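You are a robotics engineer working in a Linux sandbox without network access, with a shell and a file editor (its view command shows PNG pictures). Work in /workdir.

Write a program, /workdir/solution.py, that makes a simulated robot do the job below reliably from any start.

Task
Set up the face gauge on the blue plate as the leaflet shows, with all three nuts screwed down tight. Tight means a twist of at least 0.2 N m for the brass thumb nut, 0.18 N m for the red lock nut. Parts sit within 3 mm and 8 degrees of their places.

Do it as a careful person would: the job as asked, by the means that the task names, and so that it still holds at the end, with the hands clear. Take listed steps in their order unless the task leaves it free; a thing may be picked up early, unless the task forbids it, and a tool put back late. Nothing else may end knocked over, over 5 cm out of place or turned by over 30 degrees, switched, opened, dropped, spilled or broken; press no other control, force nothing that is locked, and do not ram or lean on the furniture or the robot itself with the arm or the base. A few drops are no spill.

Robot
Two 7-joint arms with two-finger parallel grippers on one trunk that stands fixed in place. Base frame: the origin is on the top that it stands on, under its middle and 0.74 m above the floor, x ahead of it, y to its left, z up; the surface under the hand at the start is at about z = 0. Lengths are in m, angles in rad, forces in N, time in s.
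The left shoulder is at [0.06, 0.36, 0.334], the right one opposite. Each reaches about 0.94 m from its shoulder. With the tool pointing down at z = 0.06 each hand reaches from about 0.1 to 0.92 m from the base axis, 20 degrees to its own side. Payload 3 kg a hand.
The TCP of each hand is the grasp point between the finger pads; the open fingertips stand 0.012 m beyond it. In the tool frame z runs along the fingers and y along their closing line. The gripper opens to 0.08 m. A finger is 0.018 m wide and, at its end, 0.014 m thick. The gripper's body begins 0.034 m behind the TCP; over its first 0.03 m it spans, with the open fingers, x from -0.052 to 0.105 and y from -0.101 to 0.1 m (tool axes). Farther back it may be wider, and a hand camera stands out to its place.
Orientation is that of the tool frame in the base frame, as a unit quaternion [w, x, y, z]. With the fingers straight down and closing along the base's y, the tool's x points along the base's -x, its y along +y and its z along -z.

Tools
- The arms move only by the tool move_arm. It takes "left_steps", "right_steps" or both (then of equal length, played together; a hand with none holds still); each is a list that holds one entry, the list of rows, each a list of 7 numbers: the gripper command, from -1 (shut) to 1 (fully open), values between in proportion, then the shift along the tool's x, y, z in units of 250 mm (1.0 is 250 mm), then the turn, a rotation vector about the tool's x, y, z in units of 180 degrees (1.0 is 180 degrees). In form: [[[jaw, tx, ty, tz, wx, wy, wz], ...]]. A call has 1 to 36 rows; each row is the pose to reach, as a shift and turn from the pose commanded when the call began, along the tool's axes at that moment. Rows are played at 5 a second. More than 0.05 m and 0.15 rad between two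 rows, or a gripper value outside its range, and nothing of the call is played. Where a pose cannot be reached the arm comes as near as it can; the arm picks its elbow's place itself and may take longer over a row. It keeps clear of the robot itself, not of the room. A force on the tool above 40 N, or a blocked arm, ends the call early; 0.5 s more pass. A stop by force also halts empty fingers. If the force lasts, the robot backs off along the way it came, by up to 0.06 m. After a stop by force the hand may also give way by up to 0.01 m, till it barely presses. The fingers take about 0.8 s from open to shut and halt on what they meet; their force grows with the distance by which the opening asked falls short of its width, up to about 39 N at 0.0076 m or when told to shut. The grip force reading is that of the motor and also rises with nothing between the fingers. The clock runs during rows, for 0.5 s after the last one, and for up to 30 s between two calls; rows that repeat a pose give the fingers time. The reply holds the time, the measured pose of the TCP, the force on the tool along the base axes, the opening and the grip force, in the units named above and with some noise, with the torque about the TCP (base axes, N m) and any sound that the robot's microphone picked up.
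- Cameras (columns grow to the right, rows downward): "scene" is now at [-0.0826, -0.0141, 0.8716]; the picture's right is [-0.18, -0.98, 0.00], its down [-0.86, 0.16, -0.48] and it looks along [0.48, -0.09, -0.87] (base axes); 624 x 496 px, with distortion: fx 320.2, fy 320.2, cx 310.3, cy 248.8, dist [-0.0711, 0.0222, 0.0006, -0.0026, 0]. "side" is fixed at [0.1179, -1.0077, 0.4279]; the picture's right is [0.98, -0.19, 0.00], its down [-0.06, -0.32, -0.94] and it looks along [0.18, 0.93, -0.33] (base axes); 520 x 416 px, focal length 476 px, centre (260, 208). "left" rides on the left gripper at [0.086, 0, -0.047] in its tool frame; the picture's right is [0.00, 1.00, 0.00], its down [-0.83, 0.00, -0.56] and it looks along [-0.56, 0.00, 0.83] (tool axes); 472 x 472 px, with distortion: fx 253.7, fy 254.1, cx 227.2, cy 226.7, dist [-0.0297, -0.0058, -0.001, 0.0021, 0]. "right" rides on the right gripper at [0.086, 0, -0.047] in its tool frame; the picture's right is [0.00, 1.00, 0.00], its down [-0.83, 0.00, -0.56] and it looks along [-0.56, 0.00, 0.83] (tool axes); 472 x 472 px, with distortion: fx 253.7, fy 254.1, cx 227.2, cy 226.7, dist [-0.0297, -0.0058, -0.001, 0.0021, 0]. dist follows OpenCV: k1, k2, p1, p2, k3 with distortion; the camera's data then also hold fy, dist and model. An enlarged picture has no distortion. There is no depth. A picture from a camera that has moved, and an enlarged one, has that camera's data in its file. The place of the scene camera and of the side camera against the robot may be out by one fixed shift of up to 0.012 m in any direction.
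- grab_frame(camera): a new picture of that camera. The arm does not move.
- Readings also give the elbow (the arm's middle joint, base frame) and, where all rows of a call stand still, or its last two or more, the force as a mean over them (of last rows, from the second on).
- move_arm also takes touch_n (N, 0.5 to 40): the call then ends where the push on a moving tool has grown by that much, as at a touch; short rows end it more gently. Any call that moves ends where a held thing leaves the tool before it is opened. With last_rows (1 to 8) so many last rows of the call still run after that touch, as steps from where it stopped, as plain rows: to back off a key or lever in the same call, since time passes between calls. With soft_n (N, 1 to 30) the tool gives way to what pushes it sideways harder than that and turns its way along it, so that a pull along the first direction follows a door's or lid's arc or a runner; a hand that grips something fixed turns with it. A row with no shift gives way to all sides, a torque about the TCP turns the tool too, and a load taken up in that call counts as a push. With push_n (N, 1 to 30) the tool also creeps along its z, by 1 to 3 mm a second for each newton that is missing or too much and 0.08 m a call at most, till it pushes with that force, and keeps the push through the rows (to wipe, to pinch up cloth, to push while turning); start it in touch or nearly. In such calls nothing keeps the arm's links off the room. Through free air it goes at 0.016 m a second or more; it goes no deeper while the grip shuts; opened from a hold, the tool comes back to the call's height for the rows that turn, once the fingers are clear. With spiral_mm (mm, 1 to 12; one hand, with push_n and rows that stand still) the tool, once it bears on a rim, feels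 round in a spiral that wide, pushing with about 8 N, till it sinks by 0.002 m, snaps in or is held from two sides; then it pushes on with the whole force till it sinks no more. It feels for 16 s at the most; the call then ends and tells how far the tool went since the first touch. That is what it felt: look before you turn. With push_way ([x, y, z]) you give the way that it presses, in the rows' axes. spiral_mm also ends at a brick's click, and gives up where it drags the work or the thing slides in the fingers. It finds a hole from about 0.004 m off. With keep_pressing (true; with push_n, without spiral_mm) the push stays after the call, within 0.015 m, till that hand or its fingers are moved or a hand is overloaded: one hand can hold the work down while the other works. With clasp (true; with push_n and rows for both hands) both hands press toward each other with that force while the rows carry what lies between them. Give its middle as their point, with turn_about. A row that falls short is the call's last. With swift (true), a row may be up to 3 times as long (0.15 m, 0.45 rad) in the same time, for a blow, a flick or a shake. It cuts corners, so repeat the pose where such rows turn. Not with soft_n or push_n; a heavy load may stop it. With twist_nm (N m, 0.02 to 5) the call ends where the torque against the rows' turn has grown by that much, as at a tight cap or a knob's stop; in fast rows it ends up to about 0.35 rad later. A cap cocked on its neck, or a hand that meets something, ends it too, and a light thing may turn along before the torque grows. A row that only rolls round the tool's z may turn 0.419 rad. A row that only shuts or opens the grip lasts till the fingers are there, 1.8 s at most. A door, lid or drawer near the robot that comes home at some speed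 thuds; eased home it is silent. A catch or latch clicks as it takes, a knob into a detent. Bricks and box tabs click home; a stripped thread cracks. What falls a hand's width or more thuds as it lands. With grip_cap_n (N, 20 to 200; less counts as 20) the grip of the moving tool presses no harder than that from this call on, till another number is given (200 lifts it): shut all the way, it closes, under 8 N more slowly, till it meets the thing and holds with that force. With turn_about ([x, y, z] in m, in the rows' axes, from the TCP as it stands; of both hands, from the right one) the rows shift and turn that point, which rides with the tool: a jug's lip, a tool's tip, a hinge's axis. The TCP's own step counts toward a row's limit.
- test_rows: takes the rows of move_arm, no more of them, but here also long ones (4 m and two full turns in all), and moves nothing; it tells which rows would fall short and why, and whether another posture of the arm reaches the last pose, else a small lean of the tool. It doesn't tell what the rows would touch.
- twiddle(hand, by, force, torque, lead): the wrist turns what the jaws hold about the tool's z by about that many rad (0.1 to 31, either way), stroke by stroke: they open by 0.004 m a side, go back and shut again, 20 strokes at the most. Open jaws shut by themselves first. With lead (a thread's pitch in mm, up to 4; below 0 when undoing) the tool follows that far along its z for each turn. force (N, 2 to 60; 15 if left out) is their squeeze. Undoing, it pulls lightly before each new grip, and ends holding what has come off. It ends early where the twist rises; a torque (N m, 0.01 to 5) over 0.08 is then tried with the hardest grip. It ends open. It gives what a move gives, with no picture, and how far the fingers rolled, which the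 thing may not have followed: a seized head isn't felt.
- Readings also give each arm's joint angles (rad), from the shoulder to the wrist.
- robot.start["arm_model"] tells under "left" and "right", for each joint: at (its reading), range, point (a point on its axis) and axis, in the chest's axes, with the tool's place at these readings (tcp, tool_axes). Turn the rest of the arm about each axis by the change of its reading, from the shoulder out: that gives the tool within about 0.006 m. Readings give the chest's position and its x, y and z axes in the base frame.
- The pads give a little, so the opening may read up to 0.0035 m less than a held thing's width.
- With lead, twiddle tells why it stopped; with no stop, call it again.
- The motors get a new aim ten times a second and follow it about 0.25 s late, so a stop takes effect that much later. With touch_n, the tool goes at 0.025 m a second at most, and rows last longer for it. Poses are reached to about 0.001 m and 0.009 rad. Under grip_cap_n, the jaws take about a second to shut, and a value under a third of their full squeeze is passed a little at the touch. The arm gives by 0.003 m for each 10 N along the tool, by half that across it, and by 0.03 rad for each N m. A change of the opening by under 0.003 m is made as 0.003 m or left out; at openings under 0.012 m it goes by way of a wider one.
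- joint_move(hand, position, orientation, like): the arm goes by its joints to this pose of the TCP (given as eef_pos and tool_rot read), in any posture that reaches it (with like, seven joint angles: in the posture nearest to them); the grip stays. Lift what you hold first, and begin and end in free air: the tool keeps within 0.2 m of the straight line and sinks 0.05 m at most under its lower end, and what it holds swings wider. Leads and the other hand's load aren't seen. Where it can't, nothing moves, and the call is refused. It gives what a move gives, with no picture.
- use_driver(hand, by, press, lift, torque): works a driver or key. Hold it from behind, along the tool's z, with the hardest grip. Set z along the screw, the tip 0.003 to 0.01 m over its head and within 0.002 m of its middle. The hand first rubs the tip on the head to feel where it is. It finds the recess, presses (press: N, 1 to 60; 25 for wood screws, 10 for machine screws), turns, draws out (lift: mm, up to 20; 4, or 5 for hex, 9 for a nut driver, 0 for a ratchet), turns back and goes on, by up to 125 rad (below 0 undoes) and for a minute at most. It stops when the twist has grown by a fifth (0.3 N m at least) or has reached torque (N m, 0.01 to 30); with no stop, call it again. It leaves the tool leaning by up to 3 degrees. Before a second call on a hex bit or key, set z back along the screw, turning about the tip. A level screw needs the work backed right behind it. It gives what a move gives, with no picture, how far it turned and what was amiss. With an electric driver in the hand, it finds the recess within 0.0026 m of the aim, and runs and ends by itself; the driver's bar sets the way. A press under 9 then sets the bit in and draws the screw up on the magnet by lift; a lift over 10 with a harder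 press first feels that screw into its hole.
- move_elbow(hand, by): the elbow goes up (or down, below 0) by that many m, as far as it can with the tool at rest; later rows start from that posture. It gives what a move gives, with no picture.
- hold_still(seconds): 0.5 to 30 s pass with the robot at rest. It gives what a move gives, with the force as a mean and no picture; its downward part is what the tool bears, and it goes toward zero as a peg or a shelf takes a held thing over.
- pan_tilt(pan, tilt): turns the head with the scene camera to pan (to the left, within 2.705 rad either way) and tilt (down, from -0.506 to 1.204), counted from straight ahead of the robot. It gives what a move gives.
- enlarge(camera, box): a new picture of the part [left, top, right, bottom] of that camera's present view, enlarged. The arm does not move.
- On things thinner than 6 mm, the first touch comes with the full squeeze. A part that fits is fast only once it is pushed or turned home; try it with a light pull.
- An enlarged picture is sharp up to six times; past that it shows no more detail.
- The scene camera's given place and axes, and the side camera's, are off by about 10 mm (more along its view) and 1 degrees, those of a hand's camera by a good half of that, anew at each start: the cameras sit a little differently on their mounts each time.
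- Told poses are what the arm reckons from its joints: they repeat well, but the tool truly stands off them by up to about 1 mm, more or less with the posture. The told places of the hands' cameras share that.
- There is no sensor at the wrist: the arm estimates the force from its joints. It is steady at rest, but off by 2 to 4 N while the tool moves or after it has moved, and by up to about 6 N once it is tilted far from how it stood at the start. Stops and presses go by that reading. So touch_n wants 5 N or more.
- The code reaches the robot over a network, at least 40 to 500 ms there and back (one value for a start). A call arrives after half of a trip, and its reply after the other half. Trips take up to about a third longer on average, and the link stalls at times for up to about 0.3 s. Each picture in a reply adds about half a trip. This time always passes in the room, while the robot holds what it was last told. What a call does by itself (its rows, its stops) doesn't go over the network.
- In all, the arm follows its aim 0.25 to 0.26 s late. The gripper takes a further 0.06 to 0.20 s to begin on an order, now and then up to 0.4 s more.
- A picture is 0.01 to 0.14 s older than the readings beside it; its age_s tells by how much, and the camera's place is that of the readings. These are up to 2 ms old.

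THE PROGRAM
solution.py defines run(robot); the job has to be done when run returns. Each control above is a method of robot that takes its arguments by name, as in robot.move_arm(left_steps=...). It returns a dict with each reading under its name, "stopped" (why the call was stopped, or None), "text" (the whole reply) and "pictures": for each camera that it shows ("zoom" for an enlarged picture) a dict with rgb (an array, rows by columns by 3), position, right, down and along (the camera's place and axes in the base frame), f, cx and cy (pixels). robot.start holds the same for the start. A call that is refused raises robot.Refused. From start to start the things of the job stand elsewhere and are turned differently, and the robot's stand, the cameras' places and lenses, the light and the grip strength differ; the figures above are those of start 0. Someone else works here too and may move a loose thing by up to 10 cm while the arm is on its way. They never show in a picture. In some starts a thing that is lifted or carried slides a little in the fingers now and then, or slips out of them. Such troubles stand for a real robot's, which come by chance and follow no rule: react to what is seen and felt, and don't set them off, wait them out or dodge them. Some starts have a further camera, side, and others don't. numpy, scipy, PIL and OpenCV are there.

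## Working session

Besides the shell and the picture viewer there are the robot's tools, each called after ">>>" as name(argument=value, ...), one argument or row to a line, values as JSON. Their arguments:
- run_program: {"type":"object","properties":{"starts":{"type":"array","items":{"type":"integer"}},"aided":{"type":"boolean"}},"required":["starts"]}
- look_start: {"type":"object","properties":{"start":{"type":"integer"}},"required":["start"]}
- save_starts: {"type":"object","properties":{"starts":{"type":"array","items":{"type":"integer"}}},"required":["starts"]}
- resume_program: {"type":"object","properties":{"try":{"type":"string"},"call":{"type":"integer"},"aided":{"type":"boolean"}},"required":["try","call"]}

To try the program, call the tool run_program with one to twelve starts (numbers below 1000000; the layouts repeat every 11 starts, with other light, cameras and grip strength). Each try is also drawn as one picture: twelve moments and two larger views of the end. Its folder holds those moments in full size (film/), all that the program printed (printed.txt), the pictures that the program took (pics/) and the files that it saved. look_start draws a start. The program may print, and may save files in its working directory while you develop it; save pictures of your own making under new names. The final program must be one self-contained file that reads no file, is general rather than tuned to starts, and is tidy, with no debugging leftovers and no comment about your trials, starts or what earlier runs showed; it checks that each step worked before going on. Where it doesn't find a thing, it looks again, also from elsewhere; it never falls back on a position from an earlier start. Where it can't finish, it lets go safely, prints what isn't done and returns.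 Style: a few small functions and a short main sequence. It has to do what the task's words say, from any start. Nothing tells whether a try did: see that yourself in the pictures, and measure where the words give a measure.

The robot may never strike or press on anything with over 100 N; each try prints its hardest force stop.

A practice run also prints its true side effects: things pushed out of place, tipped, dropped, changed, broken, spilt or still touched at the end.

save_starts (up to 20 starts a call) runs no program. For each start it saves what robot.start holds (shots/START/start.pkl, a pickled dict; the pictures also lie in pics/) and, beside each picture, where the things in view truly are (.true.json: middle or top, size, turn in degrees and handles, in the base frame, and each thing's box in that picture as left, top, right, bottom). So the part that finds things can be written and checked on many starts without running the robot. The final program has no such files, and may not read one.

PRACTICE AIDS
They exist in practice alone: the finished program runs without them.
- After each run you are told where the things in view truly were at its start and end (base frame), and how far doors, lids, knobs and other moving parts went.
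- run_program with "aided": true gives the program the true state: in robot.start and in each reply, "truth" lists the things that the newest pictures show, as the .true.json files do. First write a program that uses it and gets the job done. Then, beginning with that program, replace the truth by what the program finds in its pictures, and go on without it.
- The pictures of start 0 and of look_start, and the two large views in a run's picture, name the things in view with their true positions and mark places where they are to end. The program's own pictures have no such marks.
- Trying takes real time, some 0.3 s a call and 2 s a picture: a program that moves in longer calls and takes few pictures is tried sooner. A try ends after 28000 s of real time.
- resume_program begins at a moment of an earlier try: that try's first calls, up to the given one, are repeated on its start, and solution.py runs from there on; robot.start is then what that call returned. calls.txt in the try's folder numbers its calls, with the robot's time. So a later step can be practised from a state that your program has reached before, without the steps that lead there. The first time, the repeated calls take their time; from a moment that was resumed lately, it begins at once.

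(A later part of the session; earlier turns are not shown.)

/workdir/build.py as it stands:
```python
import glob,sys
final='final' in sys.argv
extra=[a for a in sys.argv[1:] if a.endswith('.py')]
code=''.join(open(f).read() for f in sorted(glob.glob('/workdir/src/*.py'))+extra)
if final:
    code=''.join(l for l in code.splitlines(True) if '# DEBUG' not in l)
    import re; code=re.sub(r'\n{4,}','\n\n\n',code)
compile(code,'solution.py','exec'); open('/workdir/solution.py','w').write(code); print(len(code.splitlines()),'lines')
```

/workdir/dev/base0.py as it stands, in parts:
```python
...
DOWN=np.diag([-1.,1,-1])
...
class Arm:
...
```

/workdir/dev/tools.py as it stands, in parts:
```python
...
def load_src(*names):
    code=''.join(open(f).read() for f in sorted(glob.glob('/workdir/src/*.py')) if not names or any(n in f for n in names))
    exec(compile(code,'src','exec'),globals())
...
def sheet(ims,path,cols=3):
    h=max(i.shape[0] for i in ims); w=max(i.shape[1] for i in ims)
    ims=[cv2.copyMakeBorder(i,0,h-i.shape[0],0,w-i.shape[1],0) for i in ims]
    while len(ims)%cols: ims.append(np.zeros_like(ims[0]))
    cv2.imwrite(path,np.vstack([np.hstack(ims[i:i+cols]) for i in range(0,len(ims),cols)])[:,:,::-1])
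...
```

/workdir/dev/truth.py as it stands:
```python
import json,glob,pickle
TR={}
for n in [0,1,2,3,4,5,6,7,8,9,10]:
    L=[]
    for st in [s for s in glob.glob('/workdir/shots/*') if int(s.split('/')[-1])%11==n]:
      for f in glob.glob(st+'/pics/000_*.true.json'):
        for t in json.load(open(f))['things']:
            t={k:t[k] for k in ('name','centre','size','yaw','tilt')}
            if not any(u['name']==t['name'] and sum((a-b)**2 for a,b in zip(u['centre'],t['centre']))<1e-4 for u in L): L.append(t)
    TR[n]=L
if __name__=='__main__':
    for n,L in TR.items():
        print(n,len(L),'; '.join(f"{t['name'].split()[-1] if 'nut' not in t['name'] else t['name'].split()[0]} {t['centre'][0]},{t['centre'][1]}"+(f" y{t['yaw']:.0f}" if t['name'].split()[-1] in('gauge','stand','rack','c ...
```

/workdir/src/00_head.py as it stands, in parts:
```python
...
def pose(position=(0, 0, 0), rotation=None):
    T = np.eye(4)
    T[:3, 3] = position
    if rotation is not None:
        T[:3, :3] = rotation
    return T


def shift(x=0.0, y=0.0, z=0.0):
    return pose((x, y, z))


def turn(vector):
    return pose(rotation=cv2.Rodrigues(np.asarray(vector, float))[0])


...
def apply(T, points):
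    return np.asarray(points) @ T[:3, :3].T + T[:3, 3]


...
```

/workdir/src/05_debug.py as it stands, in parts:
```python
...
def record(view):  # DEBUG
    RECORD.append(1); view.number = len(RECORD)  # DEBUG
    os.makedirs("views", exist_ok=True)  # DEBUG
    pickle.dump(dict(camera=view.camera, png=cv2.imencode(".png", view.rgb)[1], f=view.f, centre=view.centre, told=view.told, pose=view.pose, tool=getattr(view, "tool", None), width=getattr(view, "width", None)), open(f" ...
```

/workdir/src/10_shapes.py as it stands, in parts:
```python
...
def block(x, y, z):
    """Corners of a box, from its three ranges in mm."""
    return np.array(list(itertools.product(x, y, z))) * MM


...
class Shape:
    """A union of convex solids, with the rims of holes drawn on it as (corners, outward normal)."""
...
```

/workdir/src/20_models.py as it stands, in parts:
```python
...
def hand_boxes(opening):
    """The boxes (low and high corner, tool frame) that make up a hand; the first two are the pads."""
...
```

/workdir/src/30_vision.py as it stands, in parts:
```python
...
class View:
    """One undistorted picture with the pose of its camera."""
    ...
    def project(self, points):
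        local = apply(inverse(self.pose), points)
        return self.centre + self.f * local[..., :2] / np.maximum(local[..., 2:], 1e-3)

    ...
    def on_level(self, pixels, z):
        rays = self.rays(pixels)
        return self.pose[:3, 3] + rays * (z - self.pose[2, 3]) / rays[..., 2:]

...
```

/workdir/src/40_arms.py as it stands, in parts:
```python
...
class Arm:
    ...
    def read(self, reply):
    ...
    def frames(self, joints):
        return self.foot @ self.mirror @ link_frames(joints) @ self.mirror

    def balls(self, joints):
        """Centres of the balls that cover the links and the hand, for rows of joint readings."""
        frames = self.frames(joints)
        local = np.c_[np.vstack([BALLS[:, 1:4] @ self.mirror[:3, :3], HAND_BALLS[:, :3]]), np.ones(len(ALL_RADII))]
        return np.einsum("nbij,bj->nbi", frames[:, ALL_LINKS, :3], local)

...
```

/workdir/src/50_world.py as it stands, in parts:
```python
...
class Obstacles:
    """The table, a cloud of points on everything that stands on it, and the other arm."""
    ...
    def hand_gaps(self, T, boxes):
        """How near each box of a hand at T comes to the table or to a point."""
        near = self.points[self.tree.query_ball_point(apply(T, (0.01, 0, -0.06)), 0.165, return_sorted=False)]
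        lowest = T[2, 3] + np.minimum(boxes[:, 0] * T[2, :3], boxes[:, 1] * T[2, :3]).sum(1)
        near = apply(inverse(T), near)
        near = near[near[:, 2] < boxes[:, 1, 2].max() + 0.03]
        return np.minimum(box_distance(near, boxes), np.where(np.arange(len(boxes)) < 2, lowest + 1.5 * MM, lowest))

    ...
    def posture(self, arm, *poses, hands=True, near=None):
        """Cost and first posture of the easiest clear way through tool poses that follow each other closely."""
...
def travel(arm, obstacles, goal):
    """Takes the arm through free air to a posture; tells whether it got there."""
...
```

View /workdir/view/a.png

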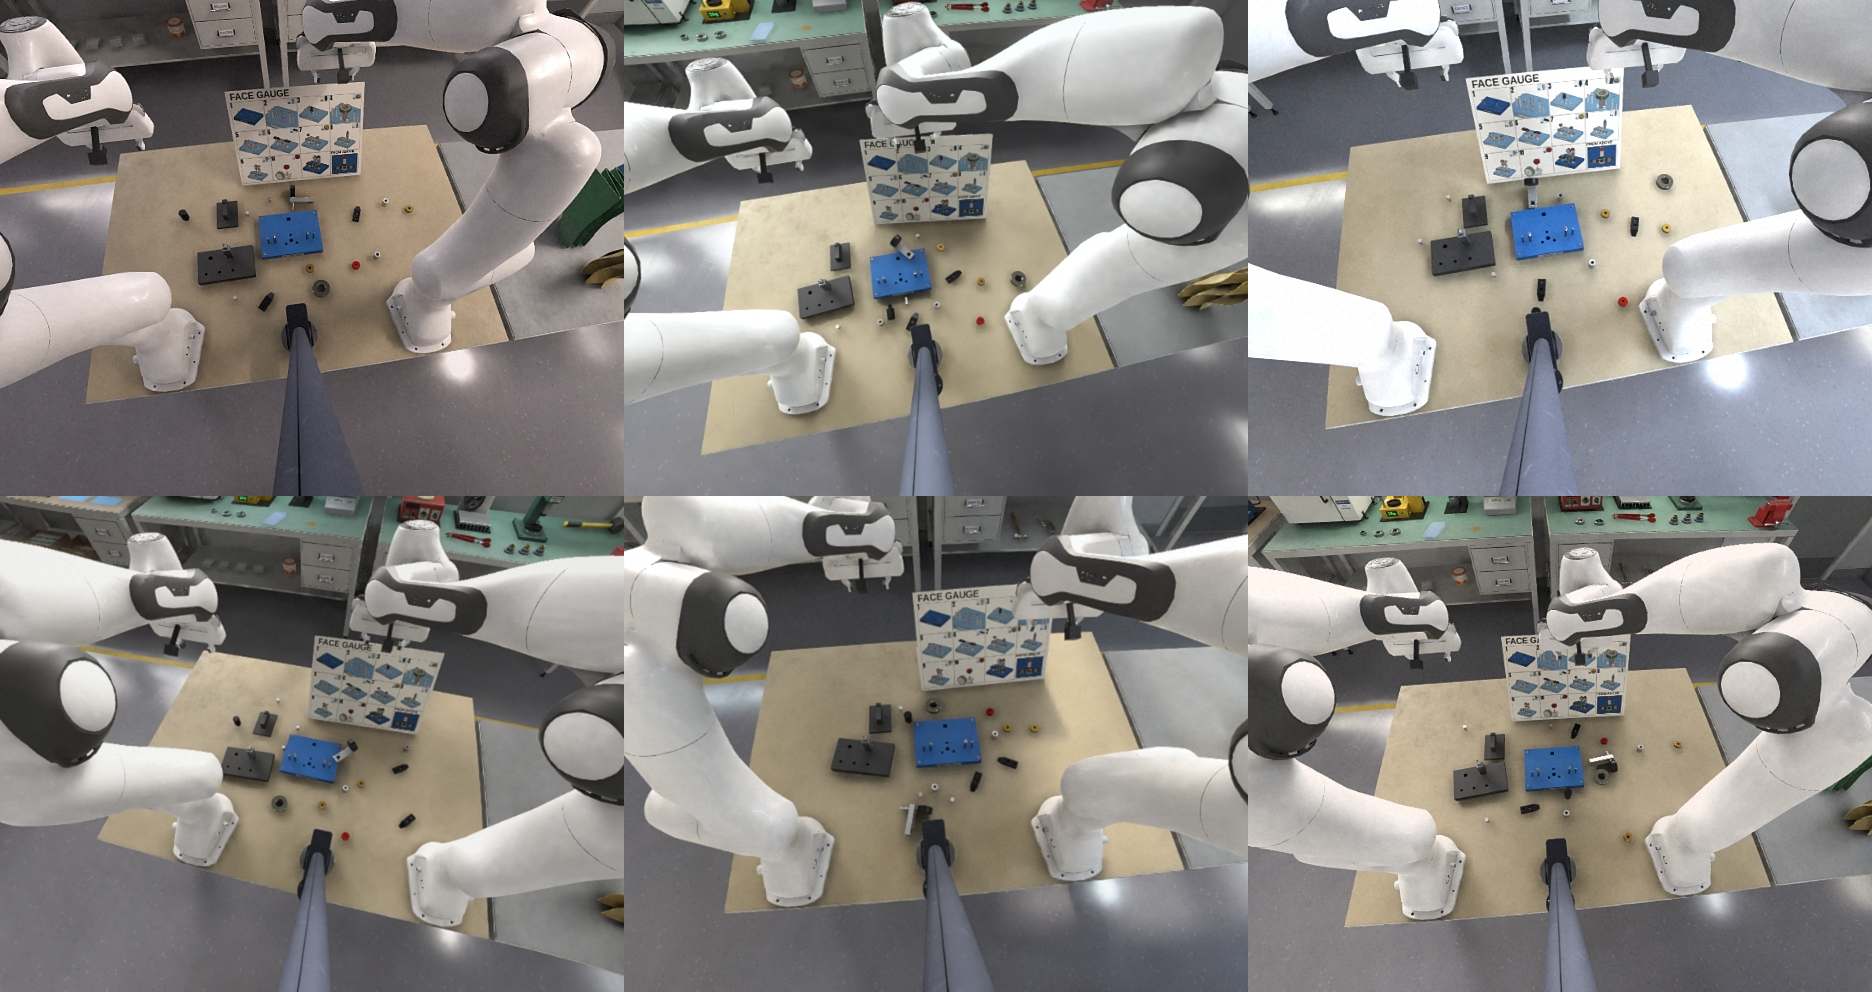

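```bash
cd /workdir && python - <<'E'
exec(open('dev/truth.py').read().split("if __name__")[0])
open('dev/truth_data.py','w').write('TR='+repr(TR)+'\n')
E
cat > dev/collect.py <<'E'

PARKED = np.array([-1.15, -0.35, 0, 2.2, 0, 1.29, -0.4])

def scene_tiles(robot):
    robot.pan_tilt(pan=0.0, tilt=1.15)
    whole = View("scene", robot.grab_frame(camera="scene")["pictures"]["scene"], np.eye(4))
    record(whole)
    px = whole.project(np.array([(x, y, 0) for x in (-0.1, 0.63) for y in (-0.56, 0.56)]) * [1, 1, 1])
    px[:2] = whole.project(np.array([(-0.1, -0.45, 0), (-0.1, 0.45, 0)]))
    low, high = np.maximum(px.min(0), 0), np.minimum(px.max(0), whole.size)
    size = ((high - low) / [3, 2] / whole.size).max() * whole.size * 1.03
    size = np.ceil(size / [39, 31]) .max() * np.array([39, 31])
    log(low, high, size)
    for i, j in np.ndindex(3, 2):
        c = np.round(low + (high - low - size) * [i / 2, j]).astype(int)
        p = robot.enlarge(camera="scene", box=[int(c[0]), int(c[1]), int(c[0] + size[0]), int(c[1] + size[1])])["pictures"]["zoom"]
        v = View("scene", p, np.eye(4)); record(v); log(c, v.f, v.centre, v.size)
    return whole

def eye_pose(target, distance, yaw, tilt):
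    R = (turn(yaw * Z) @ DOWN @ turn(tilt * Y))[:3, :3]
    return pose(target - R @ apply(LENS, distance * Z), R)

def run(robot):
    arms = [Arm(robot, n) for n in ("left", "right")]
    key = tuple(np.round(robot.start["truth"][-1]["centre"], 3))
    layout = max(TR, key=lambda n: sum(any(np.allclose(t["centre"], u["centre"], atol=0.002) for u in TR[n]) for t in robot.start["truth"]))
    log("layout", layout)
    things = [(MAST, np.eye(4))] + [(FOOT, a.foot) for a in arms]
    for t in TR[layout]:
        h = np.array(t["size"]) * 500
        if t["tilt"]: h[:] = h.max()
        things.append((Shape([block((-h[0], h[0]), (-h[1], h[1]), (-h[2], h[2]))], step=0.05, spacing=0.01), shift(*t["centre"]) @ turn(t["yaw"] * DEG * Z)))
    def obs(arm): return Obstacles(things, arms[arm is arms[0]])
    for arm in arms:
        log(arm.name, travel(arm, obs(arm), PARKED), arm.joints, arm.tool[:3, 3])
    whole = scene_tiles(robot)
    rgb = whole.rgb.astype(int)
    blue = ((rgb[..., 2] - rgb[..., 0] > 50)).astype(np.uint8)
    n, lab, st, cen = cv2.connectedComponentsWithStats(blue)
    P = whole.on_level(cen[1 + st[1:, 4].argmax()], 0.022); log("plate", P)
    things.append((Shape([block((-80, 80), (-100, 100), (-22, 50))], step=0.05, spacing=0.01), shift(*P)))
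    def look(arm, target, size, distance, yaw, tilt, tag):
        T = eye_pose(target, distance, yaw, tilt); o = obs(arm)
        if o.hand_gaps(T, hand_boxes(arm.jaws)).min() < 0.012: return log(tag, yaw, tilt, "tight")
        found = o.posture(arm, T)
        if not found or not travel(arm, o, found[1]): return log(tag, yaw, tilt, "no way")
        v = arm.look(target, size / 2); log("VIEW", v.number, arm.name, tag, yaw, tilt, arm.joints, arm.reply["t"])
    for arm in arms:
        s = -arm.side
        for yaw, tilt, d in ((0, 0.0, 0.27), (0.2, 0.55, 0.25), (1.5, 0.1, 0.26), (2.8, 0, 0.26)):
            look(arm, P, 0.25, d, yaw * s, tilt, "plate")
        look(arm, np.array([0.05, arm.side * 0.1, 0.03]), 0.3, 0.35, 2.2 * s, 0.0, "mast")
        if layout in CLOSE:
            for t in TR[layout]:
                c = np.array(t["centre"])
                if t["name"] == "leaflet" or (c[1] - P[1]) * arm.side < 0 or not any(k in t["name"] for k in CLOSE[layout]): continue
                size = max(t["size"]) * 1.25 + 0.02
                base = math.atan2(c[1] - arm.foot[1, 3], c[0] - arm.foot[0, 3])
                for yaw, tilt in ((0, -0.45), (1.3, 0.55), (-1.3, -0.2), (2.2 * s, -0.3)):
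                    look(arm, c, size, max(0.17, size * 1.5), base + yaw, tilt, t["name"])
            if arm.side > 0:
                c = [t for t in TR[layout] if "column" in t["name"]][0]["centre"]
                for yaw, tilt in ((0, 0.1), (-1.4, 0.1), (-1, 0.55)):
                    look(arm, np.array([c[0] - 0.025, c[1] + 0.015, 0.02]), 0.22, 0.28, yaw, tilt, "rack")
        log(arm.name, travel(arm, obs(arm), PARKED))
CLOSE = {1: ["button", "pilot", "ring", "sleeve", "clamp", "column", "dial", "nut"], 3: ["dial g", "pilot"], 5: ["dial g"]}
E
python - <<'E'
import numpy as np
exec(open('/workdir/dev/tools.py').read()); load_src()
class R: pass
r=R(); r.start=pickle.load(open('/workdir/shots/0/start.pkl','rb'))
a=Arm(r,'right'); q=np.array([-1.15, -0.35, 0, 2.2, 0, 1.29, -0.4]); print(a.frames(q)[0,-1].round(2))
b=a.balls(q)[0]; eye=np.array([-0.09,0,0.865]); k=eye[2]/(eye[2]-b[:,2]); print(np.c_[eye[:2]+(b-eye)[:,:2]*k[:,None],ALL_RADII*k].round(2)[:20])
print(eye_pose if 0 else '')
for t in (0,0.55,-0.45): print(((DOWN@turn(t*Y))@LENS)[:3,2])
E
python build.py dev/truth_data.py dev/collect.py
```

```text
[[-0.73  0.68  0.    0.24]
 [ 0.68  0.73 -0.   -0.77]
 [-0.   -0.   -1.    0.43]
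 [ 0.    0.    0.    1.  ]]
[[ 0.09 -0.43  0.07]
 [ 0.11 -0.47  0.08]
 [ 0.09 -0.54  0.09]
 [ 0.07 -0.63  0.1 ]
 [ 0.24 -0.55  0.1 ]
 [ 0.15 -0.59  0.1 ]
 [ 0.22 -0.61  0.11]
 [ 0.19 -0.68  0.13]
 [ 0.21 -0.74  0.15]
 [ 0.25 -0.83  0.18]
 [ 0.41 -1.03  0.21]
 [ 0.7  -1.3   0.24]
 [ 0.28 -1.49  0.24]
 [ 0.49 -1.39  0.24]
 [ 0.59 -1.87  0.28]
 [ 0.95 -2.47  0.33]
 [ 0.97 -2.5   0.29]
 [ 1.2  -2.42  0.21]
 [ 1.32 -2.39  0.15]
 [ 1.32 -2.41  0.14]]

[ 0.5620638   0.         -0.82709388]
[ 0.04686176  0.         -0.99890138]
[ 0.86586605  0.         -0.50027591]
767 lines
```

>>> run_program(
  starts=[1],
  aided=true,
)

```text
start 1: the program ran to its end; ended at 287 s after 168 calls; force stops 0; side effects: none; picture: runs/008_start1/film.png
truly, at the start (base frame, m): rest button middle [0.135, 0.172, 0.012], turned 163.0 degrees; rest button middle [0.457, 0.045, 0.012], turned -16.0 degrees; rest button middle [0.412, 0.122, 0.012], turned -98.0 degrees; centring pilot middle [0.426, 0.324, 0.025], turned -140.0 degrees; green-banded ring middle [0.132, -0.081, 0.008], turned 12.0 degrees; riser sleeve middle [0.398, -0.341, 0.014], turned -44.0 degrees; strap clamp middle [0.116, 0.083, 0.006], turned 141.0 degrees; riser sleeve middle [0.212, -0.268, 0.014], turned 145.0 degrees; strap clamp middle [0.373, -0.239, 0.006], turned 159.0 degrees; square column middle [0.269, 0.181, 0.056], turned -88.0 degrees; dial gauge middle [0.449, -0.063, 0.015], turned 174.0 degrees; brass thumb nut middle [0.2, -0.056, 0.008], turned 37.0 degrees; brass thumb nut middle [0.366, -0.419, 0.008], turned 122.0 degrees; red lock nut middle [0.191, -0.199, 0.008], turned -117.0 degrees; leaflet middle [0.628, -0.076, 0.133], turned -91.0 degrees; dial stand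 middle [0.425, 0.19, 0.025], turned -90.0 degrees
truly, at the end (base frame, m): rest button middle [0.135, 0.172, 0.012], turned 163.0 degrees; rest button middle [0.457, 0.045, 0.012], turned -16.0 degrees; rest button middle [0.412, 0.122, 0.012], turned -98.0 degrees; centring pilot middle [0.426, 0.324, 0.025], turned -140.0 degrees; green-banded ring middle [0.132, -0.081, 0.008], turned 12.0 degrees; riser sleeve middle [0.398, -0.341, 0.014], turned -44.0 degrees; strap clamp middle [0.116, 0.083, 0.006], turned 141.0 degrees; riser sleeve middle [0.212, -0.268, 0.014], turned 145.0 degrees; strap clamp middle [0.373, -0.239, 0.006], turned 159.0 degrees; square column middle [0.269, 0.181, 0.056], turned -88.0 degrees; dial gauge middle [0.449, -0.063, 0.015], turned 174.0 degrees; brass thumb nut middle [0.2, -0.056, 0.008], turned 37.0 degrees; brass thumb nut middle [0.366, -0.419, 0.008], turned 122.0 degrees; red lock nut middle [0.191, -0.199, 0.008], turned -117.0 degrees
4|  5] riser sleeve -0.7554 -0.2 tight
[ 194|  6] right no route
[ 194|  6] riser sleeve 2.7446 -0.3 no way
[ 201|  6] right refused it found no way there; nothing moved
[ 202|  6] right refused it found no way there; nothing moved
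[ 204|  6] right refused it found no way there; nothing moved
[ 205|  6] right refused it found no way there; nothing moved
[ 205|  6] strap clamp 0.369 -0.45 no way
[ 210|  6] VIEW 35 right strap clamp 1.669 0.55 [0.532, 0.117, 0.101, 2.66, -0.691, 0.799, -0.436] 215.6
[ 216|  7] VIEW 36 right strap clamp -0.931 -0.2 [-0.675, -0.129, 1.178, 2.946, -0.351, 0.232, 1.773] 222.7
[ 216|  7] strap clamp 2.569 -0.3 tight
[ 222|  7] VIEW 37 right dial gauge 0.6522 -0.45 [0.536, 0.14, 0.138, 2.916, 0.077, -0.365, -0.063] 228.0
[ 222|  7] dial gauge 1.9522 0.55 tight
[ 227|  7] VIEW 38 right dial gauge -0.6478 -0.2 [0.859, 0.162, -0.079, 2.478, -0.382, 0.506, 1.765] 234.6
[ 227|  7] dial gauge 2.8522 -0.3 tight
[ 231|  7] right refused it found no way there; nothing moved
[ 233|  7] right refused it found no way there; nothing moved
[ 234|  7] right refused it found no way there; nothing moved
[ 236|  7] right refused it found no way there; nothing moved
[ 236|  7] brass thumb nut 1.1395 -0.45 no way
[ 236|  7] brass thumb nut 2.4395 0.55 tight
[ 236|  7] brass thumb nut -0.1605 -0.2 tight
[ 236|  7] brass thumb nut 3.3395 -0.3 tight
[ 236|  8] right refused it found no way there; nothing moved
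[ 238|  8] right refused it found no way there; nothing moved
[ 239|  8] right refused it found no way there; nothing moved
[ 241|  8] right refused it found no way there; nothing moved
[ 241|  8] brass thumb nut -0.1905 -0.45 no way
[ 246|  8] VIEW 39 right brass thumb nut 1.1095 0.55 [0.201, 0.065, -0.105, 2.731, -0.67, 0.782, -0.426] 256.9
[ 246|  8] right no route
[ 246|  8] brass thumb nut -1.4905 -0.2 no way
[ 250|  8] VIEW 40 right brass thumb nut 2.0095 -0.3 [-0.108, 0.019, -0.218, 2.777, 0.396, 0.593, -2.691] 263.0
[ 250|  8] red lock nut 0.8882 -0.45 tight
[ 251|  9] right no route
[ 251|  9] red lock nut 2.1882 0.55 no way
[ 253|  9] right refused it found no way there; nothing moved
[ 255|  9] right refused it found no way there; nothing moved
[ 256|  9] right refused it found no way there; nothing moved
[ 258|  9] right refused it found no way there; nothing moved
[ 258|  9] red lock nut -0.4118 -0.2 no way
[ 262|  9] VIEW 41 right red lock nut 3.0882 -0.3 [-0.419, -0.665, 1.384, 3.0, 1.168, 1.002, -3.257] 280.2
[ 266|  9] right True
```

```bash
cd /workdir && cat runs/008_start1/printed.txt | cut -c1-150; ls runs/008_start1 | head -8; sed -n 20,50p runs/008_start1/calls.txt | cut -c1-260
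cat >> dev/tools.py <<'E'
def load_view(path):
    d=pickle.load(open(path,'rb')); v=View.__new__(View)
    v.camera=d['camera']; v.rgb=cv2.imdecode(d['png'],1); v.f=d['f']; v.centre=d['centre']; v.told=d['told']; v.pose=d['pose']; v.tool=d['tool']
    v.size=np.array(v.rgb.shape[1::-1]); v.covers=[]; v._slopes=None; v.number=int(path[-7:-4]); v.width=d.get('width')
    return v
def load_views(run):
    d=glob.glob(f'/workdir/runs/{run:03d}_*')[0]
    return {v.number:v for v in map(load_view,sorted(glob.glob(d+'/view_*.pkl')))}
E
cat > dev/t5.py <<'E'
exec(open('/workdir/dev/tools.py').read()); load_src()
V=load_views(8)
sheet([V[i].rgb for i in (2,4,6,3,5,7)],'view/a.png',3)
E
python dev/t5.py
```

```text
[   0|  1] layout 1
[   2|  1] left True [-1.15, -0.349, -0.002, 2.201, 0.0, 1.288, -0.405] [0.2431, 0.7705, 0.4254]
[   5|  1] right True [-1.152, -0.347, 0.002, 2.197, 0.002, 1.292, -0.407] [0.2436, -0.7704, 0.4257]
[   8|  1] [138.1356, 164.7681] [482.4837, 387.8543] [156.0, 124.0]
[   9|  1] [138, 165] 1173.4 [687.7, 336.0] [624, 497]
[  10|  1] [138, 264] 1163.3 [686.4, -58.9] [624, 497]
[  11|  1] [232, 165] 1189.5 [312.2, 336.0] [624, 497]
[  13|  1] [232, 264] 1176.8 [311.7, -59.6] [624, 497]
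[  14|  1] [326, 165] 1160.2 [-60.8, 335.7] [624, 497]
[  15|  1] [326, 264] 1150.4 [-60.3, -57.3] [624, 497]
[  15|  1] plate [0.3386, 0.0104, 0.022]
[  23|  1] VIEW 8 left plate 0 0.0 [0.995, -0.187, 0.03, 2.676, 0.01, 0.651, 1.016] 18.1
[  26|  1] VIEW 9 left plate -0.2 0.55 [0.649, 0.251, 0.101, 2.11, 0.265, 1.267, 0.412] 22.0
[  30|  1] VIEW 10 left plate -1.5 0.1 [0.796, -0.14, 0.061, 2.611, -0.08, 0.75, -0.581] 26.2
[  35|  1] VIEW 11 left plate -2.8 0 [-0.476, -0.007, 1.253, 2.489, 0.012, 0.653, -2.032] 31.3
[  35|  1] mast -2.2 0.0 no way
[  35|  1] rest button -1.1917 -0.45 tight
[  42|  1] VIEW 12 left rest button 0.1083 0.55 [0.169, -0.227, 0.679, 3.016, 0.799, 0.857, 0.215] 38.5
[  44|  1] left refused it found no way there; nothing moved
[  46|  2] left refused it found no way there; nothing moved
[  48|  2] left refused it found no way there; nothing moved
[  50|  2] left refused it found no way there; nothing moved
[  50|  2] rest button -2.4917 -0.2 no way
[  50|  2] left no route
[  50|  2] rest button -3.3917 -0.3 no way
[  50|  2] rest button -0.6709 -0.45 tight
[  50|  2] rest button 0.6291 0.55 tight
[  50|  2] rest button -1.9709 -0.2 tight
[  50|  2] rest button -2.8709 -0.3 tight
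[  50|  2] rest button -0.5947 -0.45 tight
[  50|  2] rest button 0.7053 0.55 tight
[  50|  2] rest button -1.8947 -0.2 tight
[  50|  2] rest button -2.7947 -0.3 tight
[  57|  2] VIEW 13 left centring pilot -0.0981 -0.45 [-1.161, -0.281, 1.587, 2.843, 2.405, 0.173, -2.0] 54.9
[  62|  2] VIEW 14 left centring pilot 1.2019 0.55 [-0.208, 0.124, 0.047, 2.574, 0.635, 0.852, 0.524] 61.1
[  68|  2] VIEW 15 left centring pilot -1.3981 -0.2 [0.138, -0.054, -0.106, 2.841, 0.559, 0.365, -1.894] 67.3
[  73|  2] VIEW 16 left centring pilot -2.2981 -0.3 [0.099, 0.087, -0.131, 2.604, 0.36, 0.695, -2.635] 71.2
[  73|  2] strap clamp -1.3717 -0.45 no way
[  81|  3] VIEW 17 left strap clamp -0.0717 0.55 [-0.122, 0.03, 1.182, 2.815, 0.651, 0.747, 0.41] 79.7
[  90|  3] VIEW 18 left strap clamp -2.6717 -0.2 [1.239, 0.211, -0.293, 2.63, -2.478, -0.421, 0.796] 89.1
[  99|  3] VIEW 19 left strap clamp -3.5717 -0.3 [0.843, -0.04, 0.391, 2.859, 0.426, 0.574, -2.728] 98.0
[  99|  3] square column -0.7085 -0.45 tight
[ 106|  3] VIEW 20 left square column 0.5915 0.55 [0.204, -0.356, 0.15, 2.836, 0.555, 1.086, 0.557] 106.5
[ 112|  3] VIEW 21 left square column -2.0085 -0.2 [-0.538, -1.138, 1.121, 3.009, 1.206, 1.351, -2.457] 113.5
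[ 117|  3] VIEW 22 left square column -2.9085 -0.3 [0.288, -0.255, 0.166, 2.78, 0.298, 0.874, -2.684] 117.9
[ 122|  3] VIEW 23 left dial stand -0.436 -0.45 [-0.265, -0.182, 0.976, 2.841, 2.463, 0.037, -2.161] 123.7
[ 130|  4] VIEW 24 left dial stand 0.864 0.55 [0.302, 0.072, -0.115, 2.477, 0.585, 0.977, 0.621] 132.3
[ 137|  4] VIEW 25 left dial stand -1.736 -0.2 [0.443, -0.096, -0.192, 2.752, 0.382, 0.501, -1.822] 140.4
[ 137|  4] dial stand -2.636 -0.3 tight
[ 137|  4] rack 0 0.1 no way
[ 137|  4] rack -1.4 0.1 no way
[ 142|  4] VIEW 26 left rack -1 0.55 [0.728, -0.295, 0.096, 2.683, -0.075, 1.293, -0.152] 145.6
[ 144|  4] left True
[ 152|  4] VIEW 27 right plate 0 0.0 [0.81, -0.14, 0.246, 2.618, 0.056, 0.663, 1.009] 157.0
[ 156|  4] VIEW 28 right plate 0.2 0.55 [0.553, 0.297, 0.23, 2.053, 0.237, 1.274, 0.468] 160.8
[ 161|  4] VIEW 29 right plate 1.5 0.1 [0.569, -0.099, 0.321, 2.562, -0.035, 0.756, -0.588] 165.1
[ 166|  4] VIEW 30 right plate 2.8 0 [0.546, 0.038, 0.258, 2.436, -0.012, 0.668, -1.986] 169.9
[ 166|  4] mast 2.2 0.0 no way
[ 166|  4] green-banded ring 1.3186 -0.45 no way
[ 166|  4] green-banded ring 2.6186 0.55 tight
[ 166|  4] green-banded ring 0.0186 -0.2 tight
[ 170|  4] VIEW 31 right green-banded ring 3.5186 -0.3 [0.723, -0.037, 0.459, 2.845, 0.421, 0.585, -2.723] 173.8
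[ 178|  5] VIEW 32 right riser sleeve 0.0562 -0.45 [-1.119, -0.323, 1.541, 2.918, 2.519, 0.236, -2.072] 180.9
[ 178|  5] riser sleeve 1.3562 0.55 tight
[ 185|  5] VIEW 33 right riser sleeve -1.2438 -0.2 [-0.745, -0.136, 0.934, 2.941, -0.339, 0.267, 1.756] 188.9
[ 193|  5] VIEW 34 right riser sleeve 2.2562 -0.3 [-0.567, 0.063, 0.48, 2.698, 0.323, 0.627, -2.625] 197.7
[ 193|  5] riser sleeve 0.5446 -0.45 tight
[ 194|  5] right no route
[ 194|  5] riser sleeve 1.8446 0.55 no way
[ 194|  5] riser sleeve -0.7554 -0.2 tight
[ 194|  6] right no route
[ 194|  6] riser sleeve 2.7446 -0.3 no way
[ 201|  6] right refused it found no way there; nothing moved
[ 202|  6] right refused it found no way there; nothing moved
[ 204|  6] right refused it found no way there; nothing moved
[ 205|  6] right refused it found no way there; nothing moved
[ 205|  6] strap clamp 0.369 -0.45 no way
[ 210|  6] VIEW 35 right strap clamp 1.669 0.55 [0.532, 0.117, 0.101, 2.66, -0.691, 0.799, -0.436] 215.6
[ 216|  7] VIEW 36 right strap clamp -0.931 -0.2 [-0.675, -0.129, 1.178, 2.946, -0.351, 0.232, 1.773] 222.7
[ 216|  7] strap clamp 2.569 -0.3 tight
[ 222|  7] VIEW 37 right dial gauge 0.6522 -0.45 [0.536, 0.14, 0.138, 2.916, 0.077, -0.365, -0.063] 228.0
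[ 222|  7] dial gauge 1.9522 0.55 tight
[ 227|  7] VIEW 38 right dial gauge -0.6478 -0.2 [0.859, 0.162, -0.079, 2.478, -0.382, 0.506, 1.765] 234.6
[ 227|  7] dial gauge 2.8522 -0.3 tight
[ 231|  7] right refused it found no way there; nothing moved
[ 233|  7] right refused it found no way there; nothing moved
[ 234|  7] right refused it found no way there; nothing moved
[ 236|  7] right refused it found no way there; nothing moved
[ 236|  7] brass thumb nut 1.1395 -0.45 no way
[ 236|  7] brass thumb nut 2.4395 0.55 tight
[ 236|  7] brass thumb nut -0.1605 -0.2 tight
[ 236|  7] brass thumb nut 3.3395 -0.3 tight
[ 236|  8] right refused it found no way there; nothing moved
[ 238|  8] right refused it found no way there; nothing moved
[ 239|  8] right refused it found no way there; nothing moved
[ 241|  8] right refused it found no way there; nothing moved
[ 241|  8] brass thumb nut -0.1905 -0.45 no way
[ 246|  8] VIEW 39 right brass thumb nut 1.1095 0.55 [0.201, 0.065, -0.105, 2.731, -0.67, 0.782, -0.426] 256.9
[ 246|  8] right no route
[ 246|  8] brass thumb nut -1.4905 -0.2 no way
[ 250|  8] VIEW 40 right brass thumb nut 2.0095 -0.3 [-0.108, 0.019, -0.218, 2.777, 0.396, 0.593, -2.691] 263.0
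[ 250|  8] red lock nut 0.8882 -0.45 tight
[ 251|  9] right no route
[ 251|  9] red lock nut 2.1882 0.55 no way
[ 253|  9] right refused it found no way there; nothing moved
[ 255|  9] right refused it found no way there; nothing moved
[ 256|  9] right refused it found no way there; nothing moved
[ 258|  9] right refused it found no way there; nothing moved
[ 258|  9] red lock nut -0.4118 -0.2 no way
[ 262|  9] VIEW 41 right red lock nut 3.0882 -0.3 [-0.419, -0.665, 1.384, 3.0, 1.168, 1.002, -3.257] 280.2
[ 266|  9] right True
calls.txt
film
film.png
pics
printed.txt
solution.py
view_001.pkl
view_002.pkl
20 26.5 s enlarge
21 30.0 s joint_move
22 31.3 s hold_still
23 31.6 s enlarge
24 35.3 s joint_move
25 37.1 s joint_move
26 38.5 s hold_still
27 38.8 s enlarge
28 41.4 s joint_move
29 43.6 s joint_move
30 45.5 s joint_move
31 47.4 s joint_move
32 53.6 s joint_move
33 54.9 s hold_still
34 55.2 s enlarge
35 59.8 s joint_move
36 61.1 s hold_still
37 61.5 s enlarge
38 65.9 s joint_move
39 67.3 s hold_still
40 67.6 s enlarge
41 69.8 s joint_move
42 71.2 s hold_still
43 71.5 s enlarge
44 75.9 s joint_move
45 78.4 s joint_move
46 79.7 s hold_still
47 80.1 s enlarge
48 83.3 s joint_move
49 87.7 s joint_move
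50 89.1 s hold_still
```

View /workdir/view/a.png

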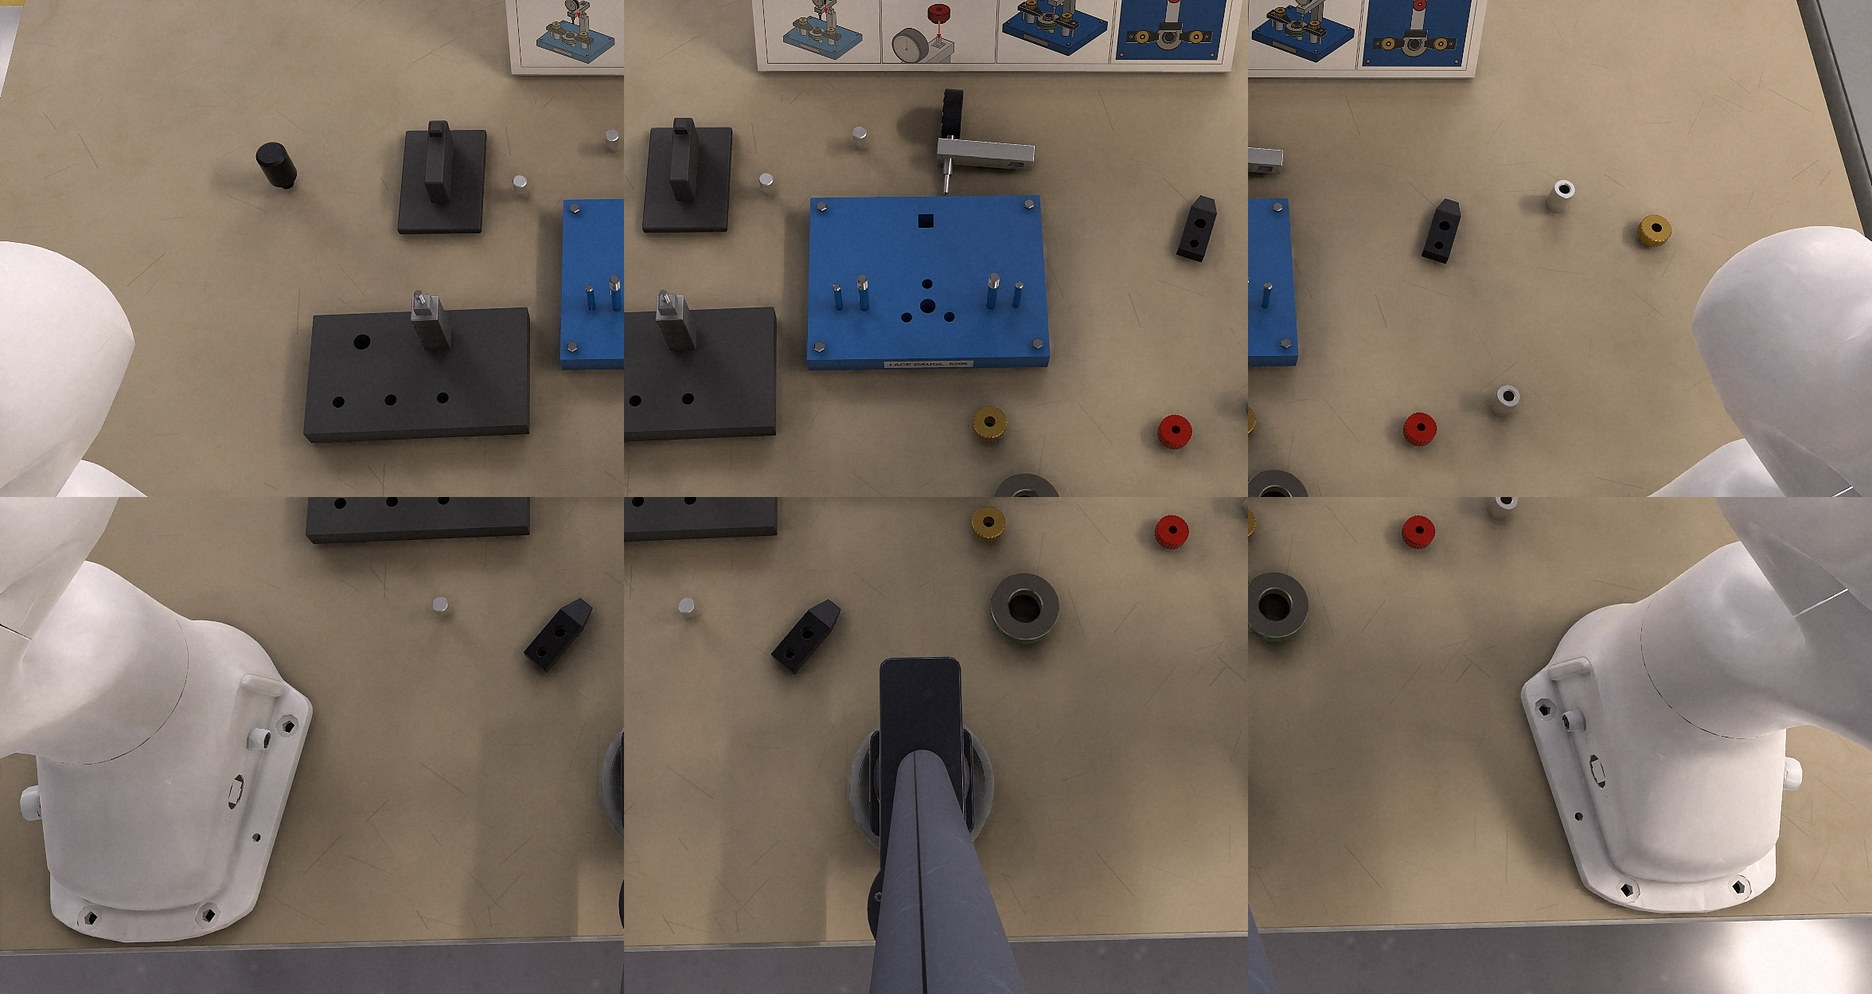

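```bash
cd /workdir && cat > dev/t5.py <<'E'
exec(open('/workdir/dev/tools.py').read()); load_src()
V=load_views(8)
sheet([V[i].rgb for i in (12,13,15,17,18,20,21,22,23,24,25,26)],'view/a.png',4)
sheet([V[i].rgb for i in (31,32,33,36,37,38,39,40,41,8,9,11)],'view/b.png',4)
E
python dev/t5.py
```

```text
(no output)
```

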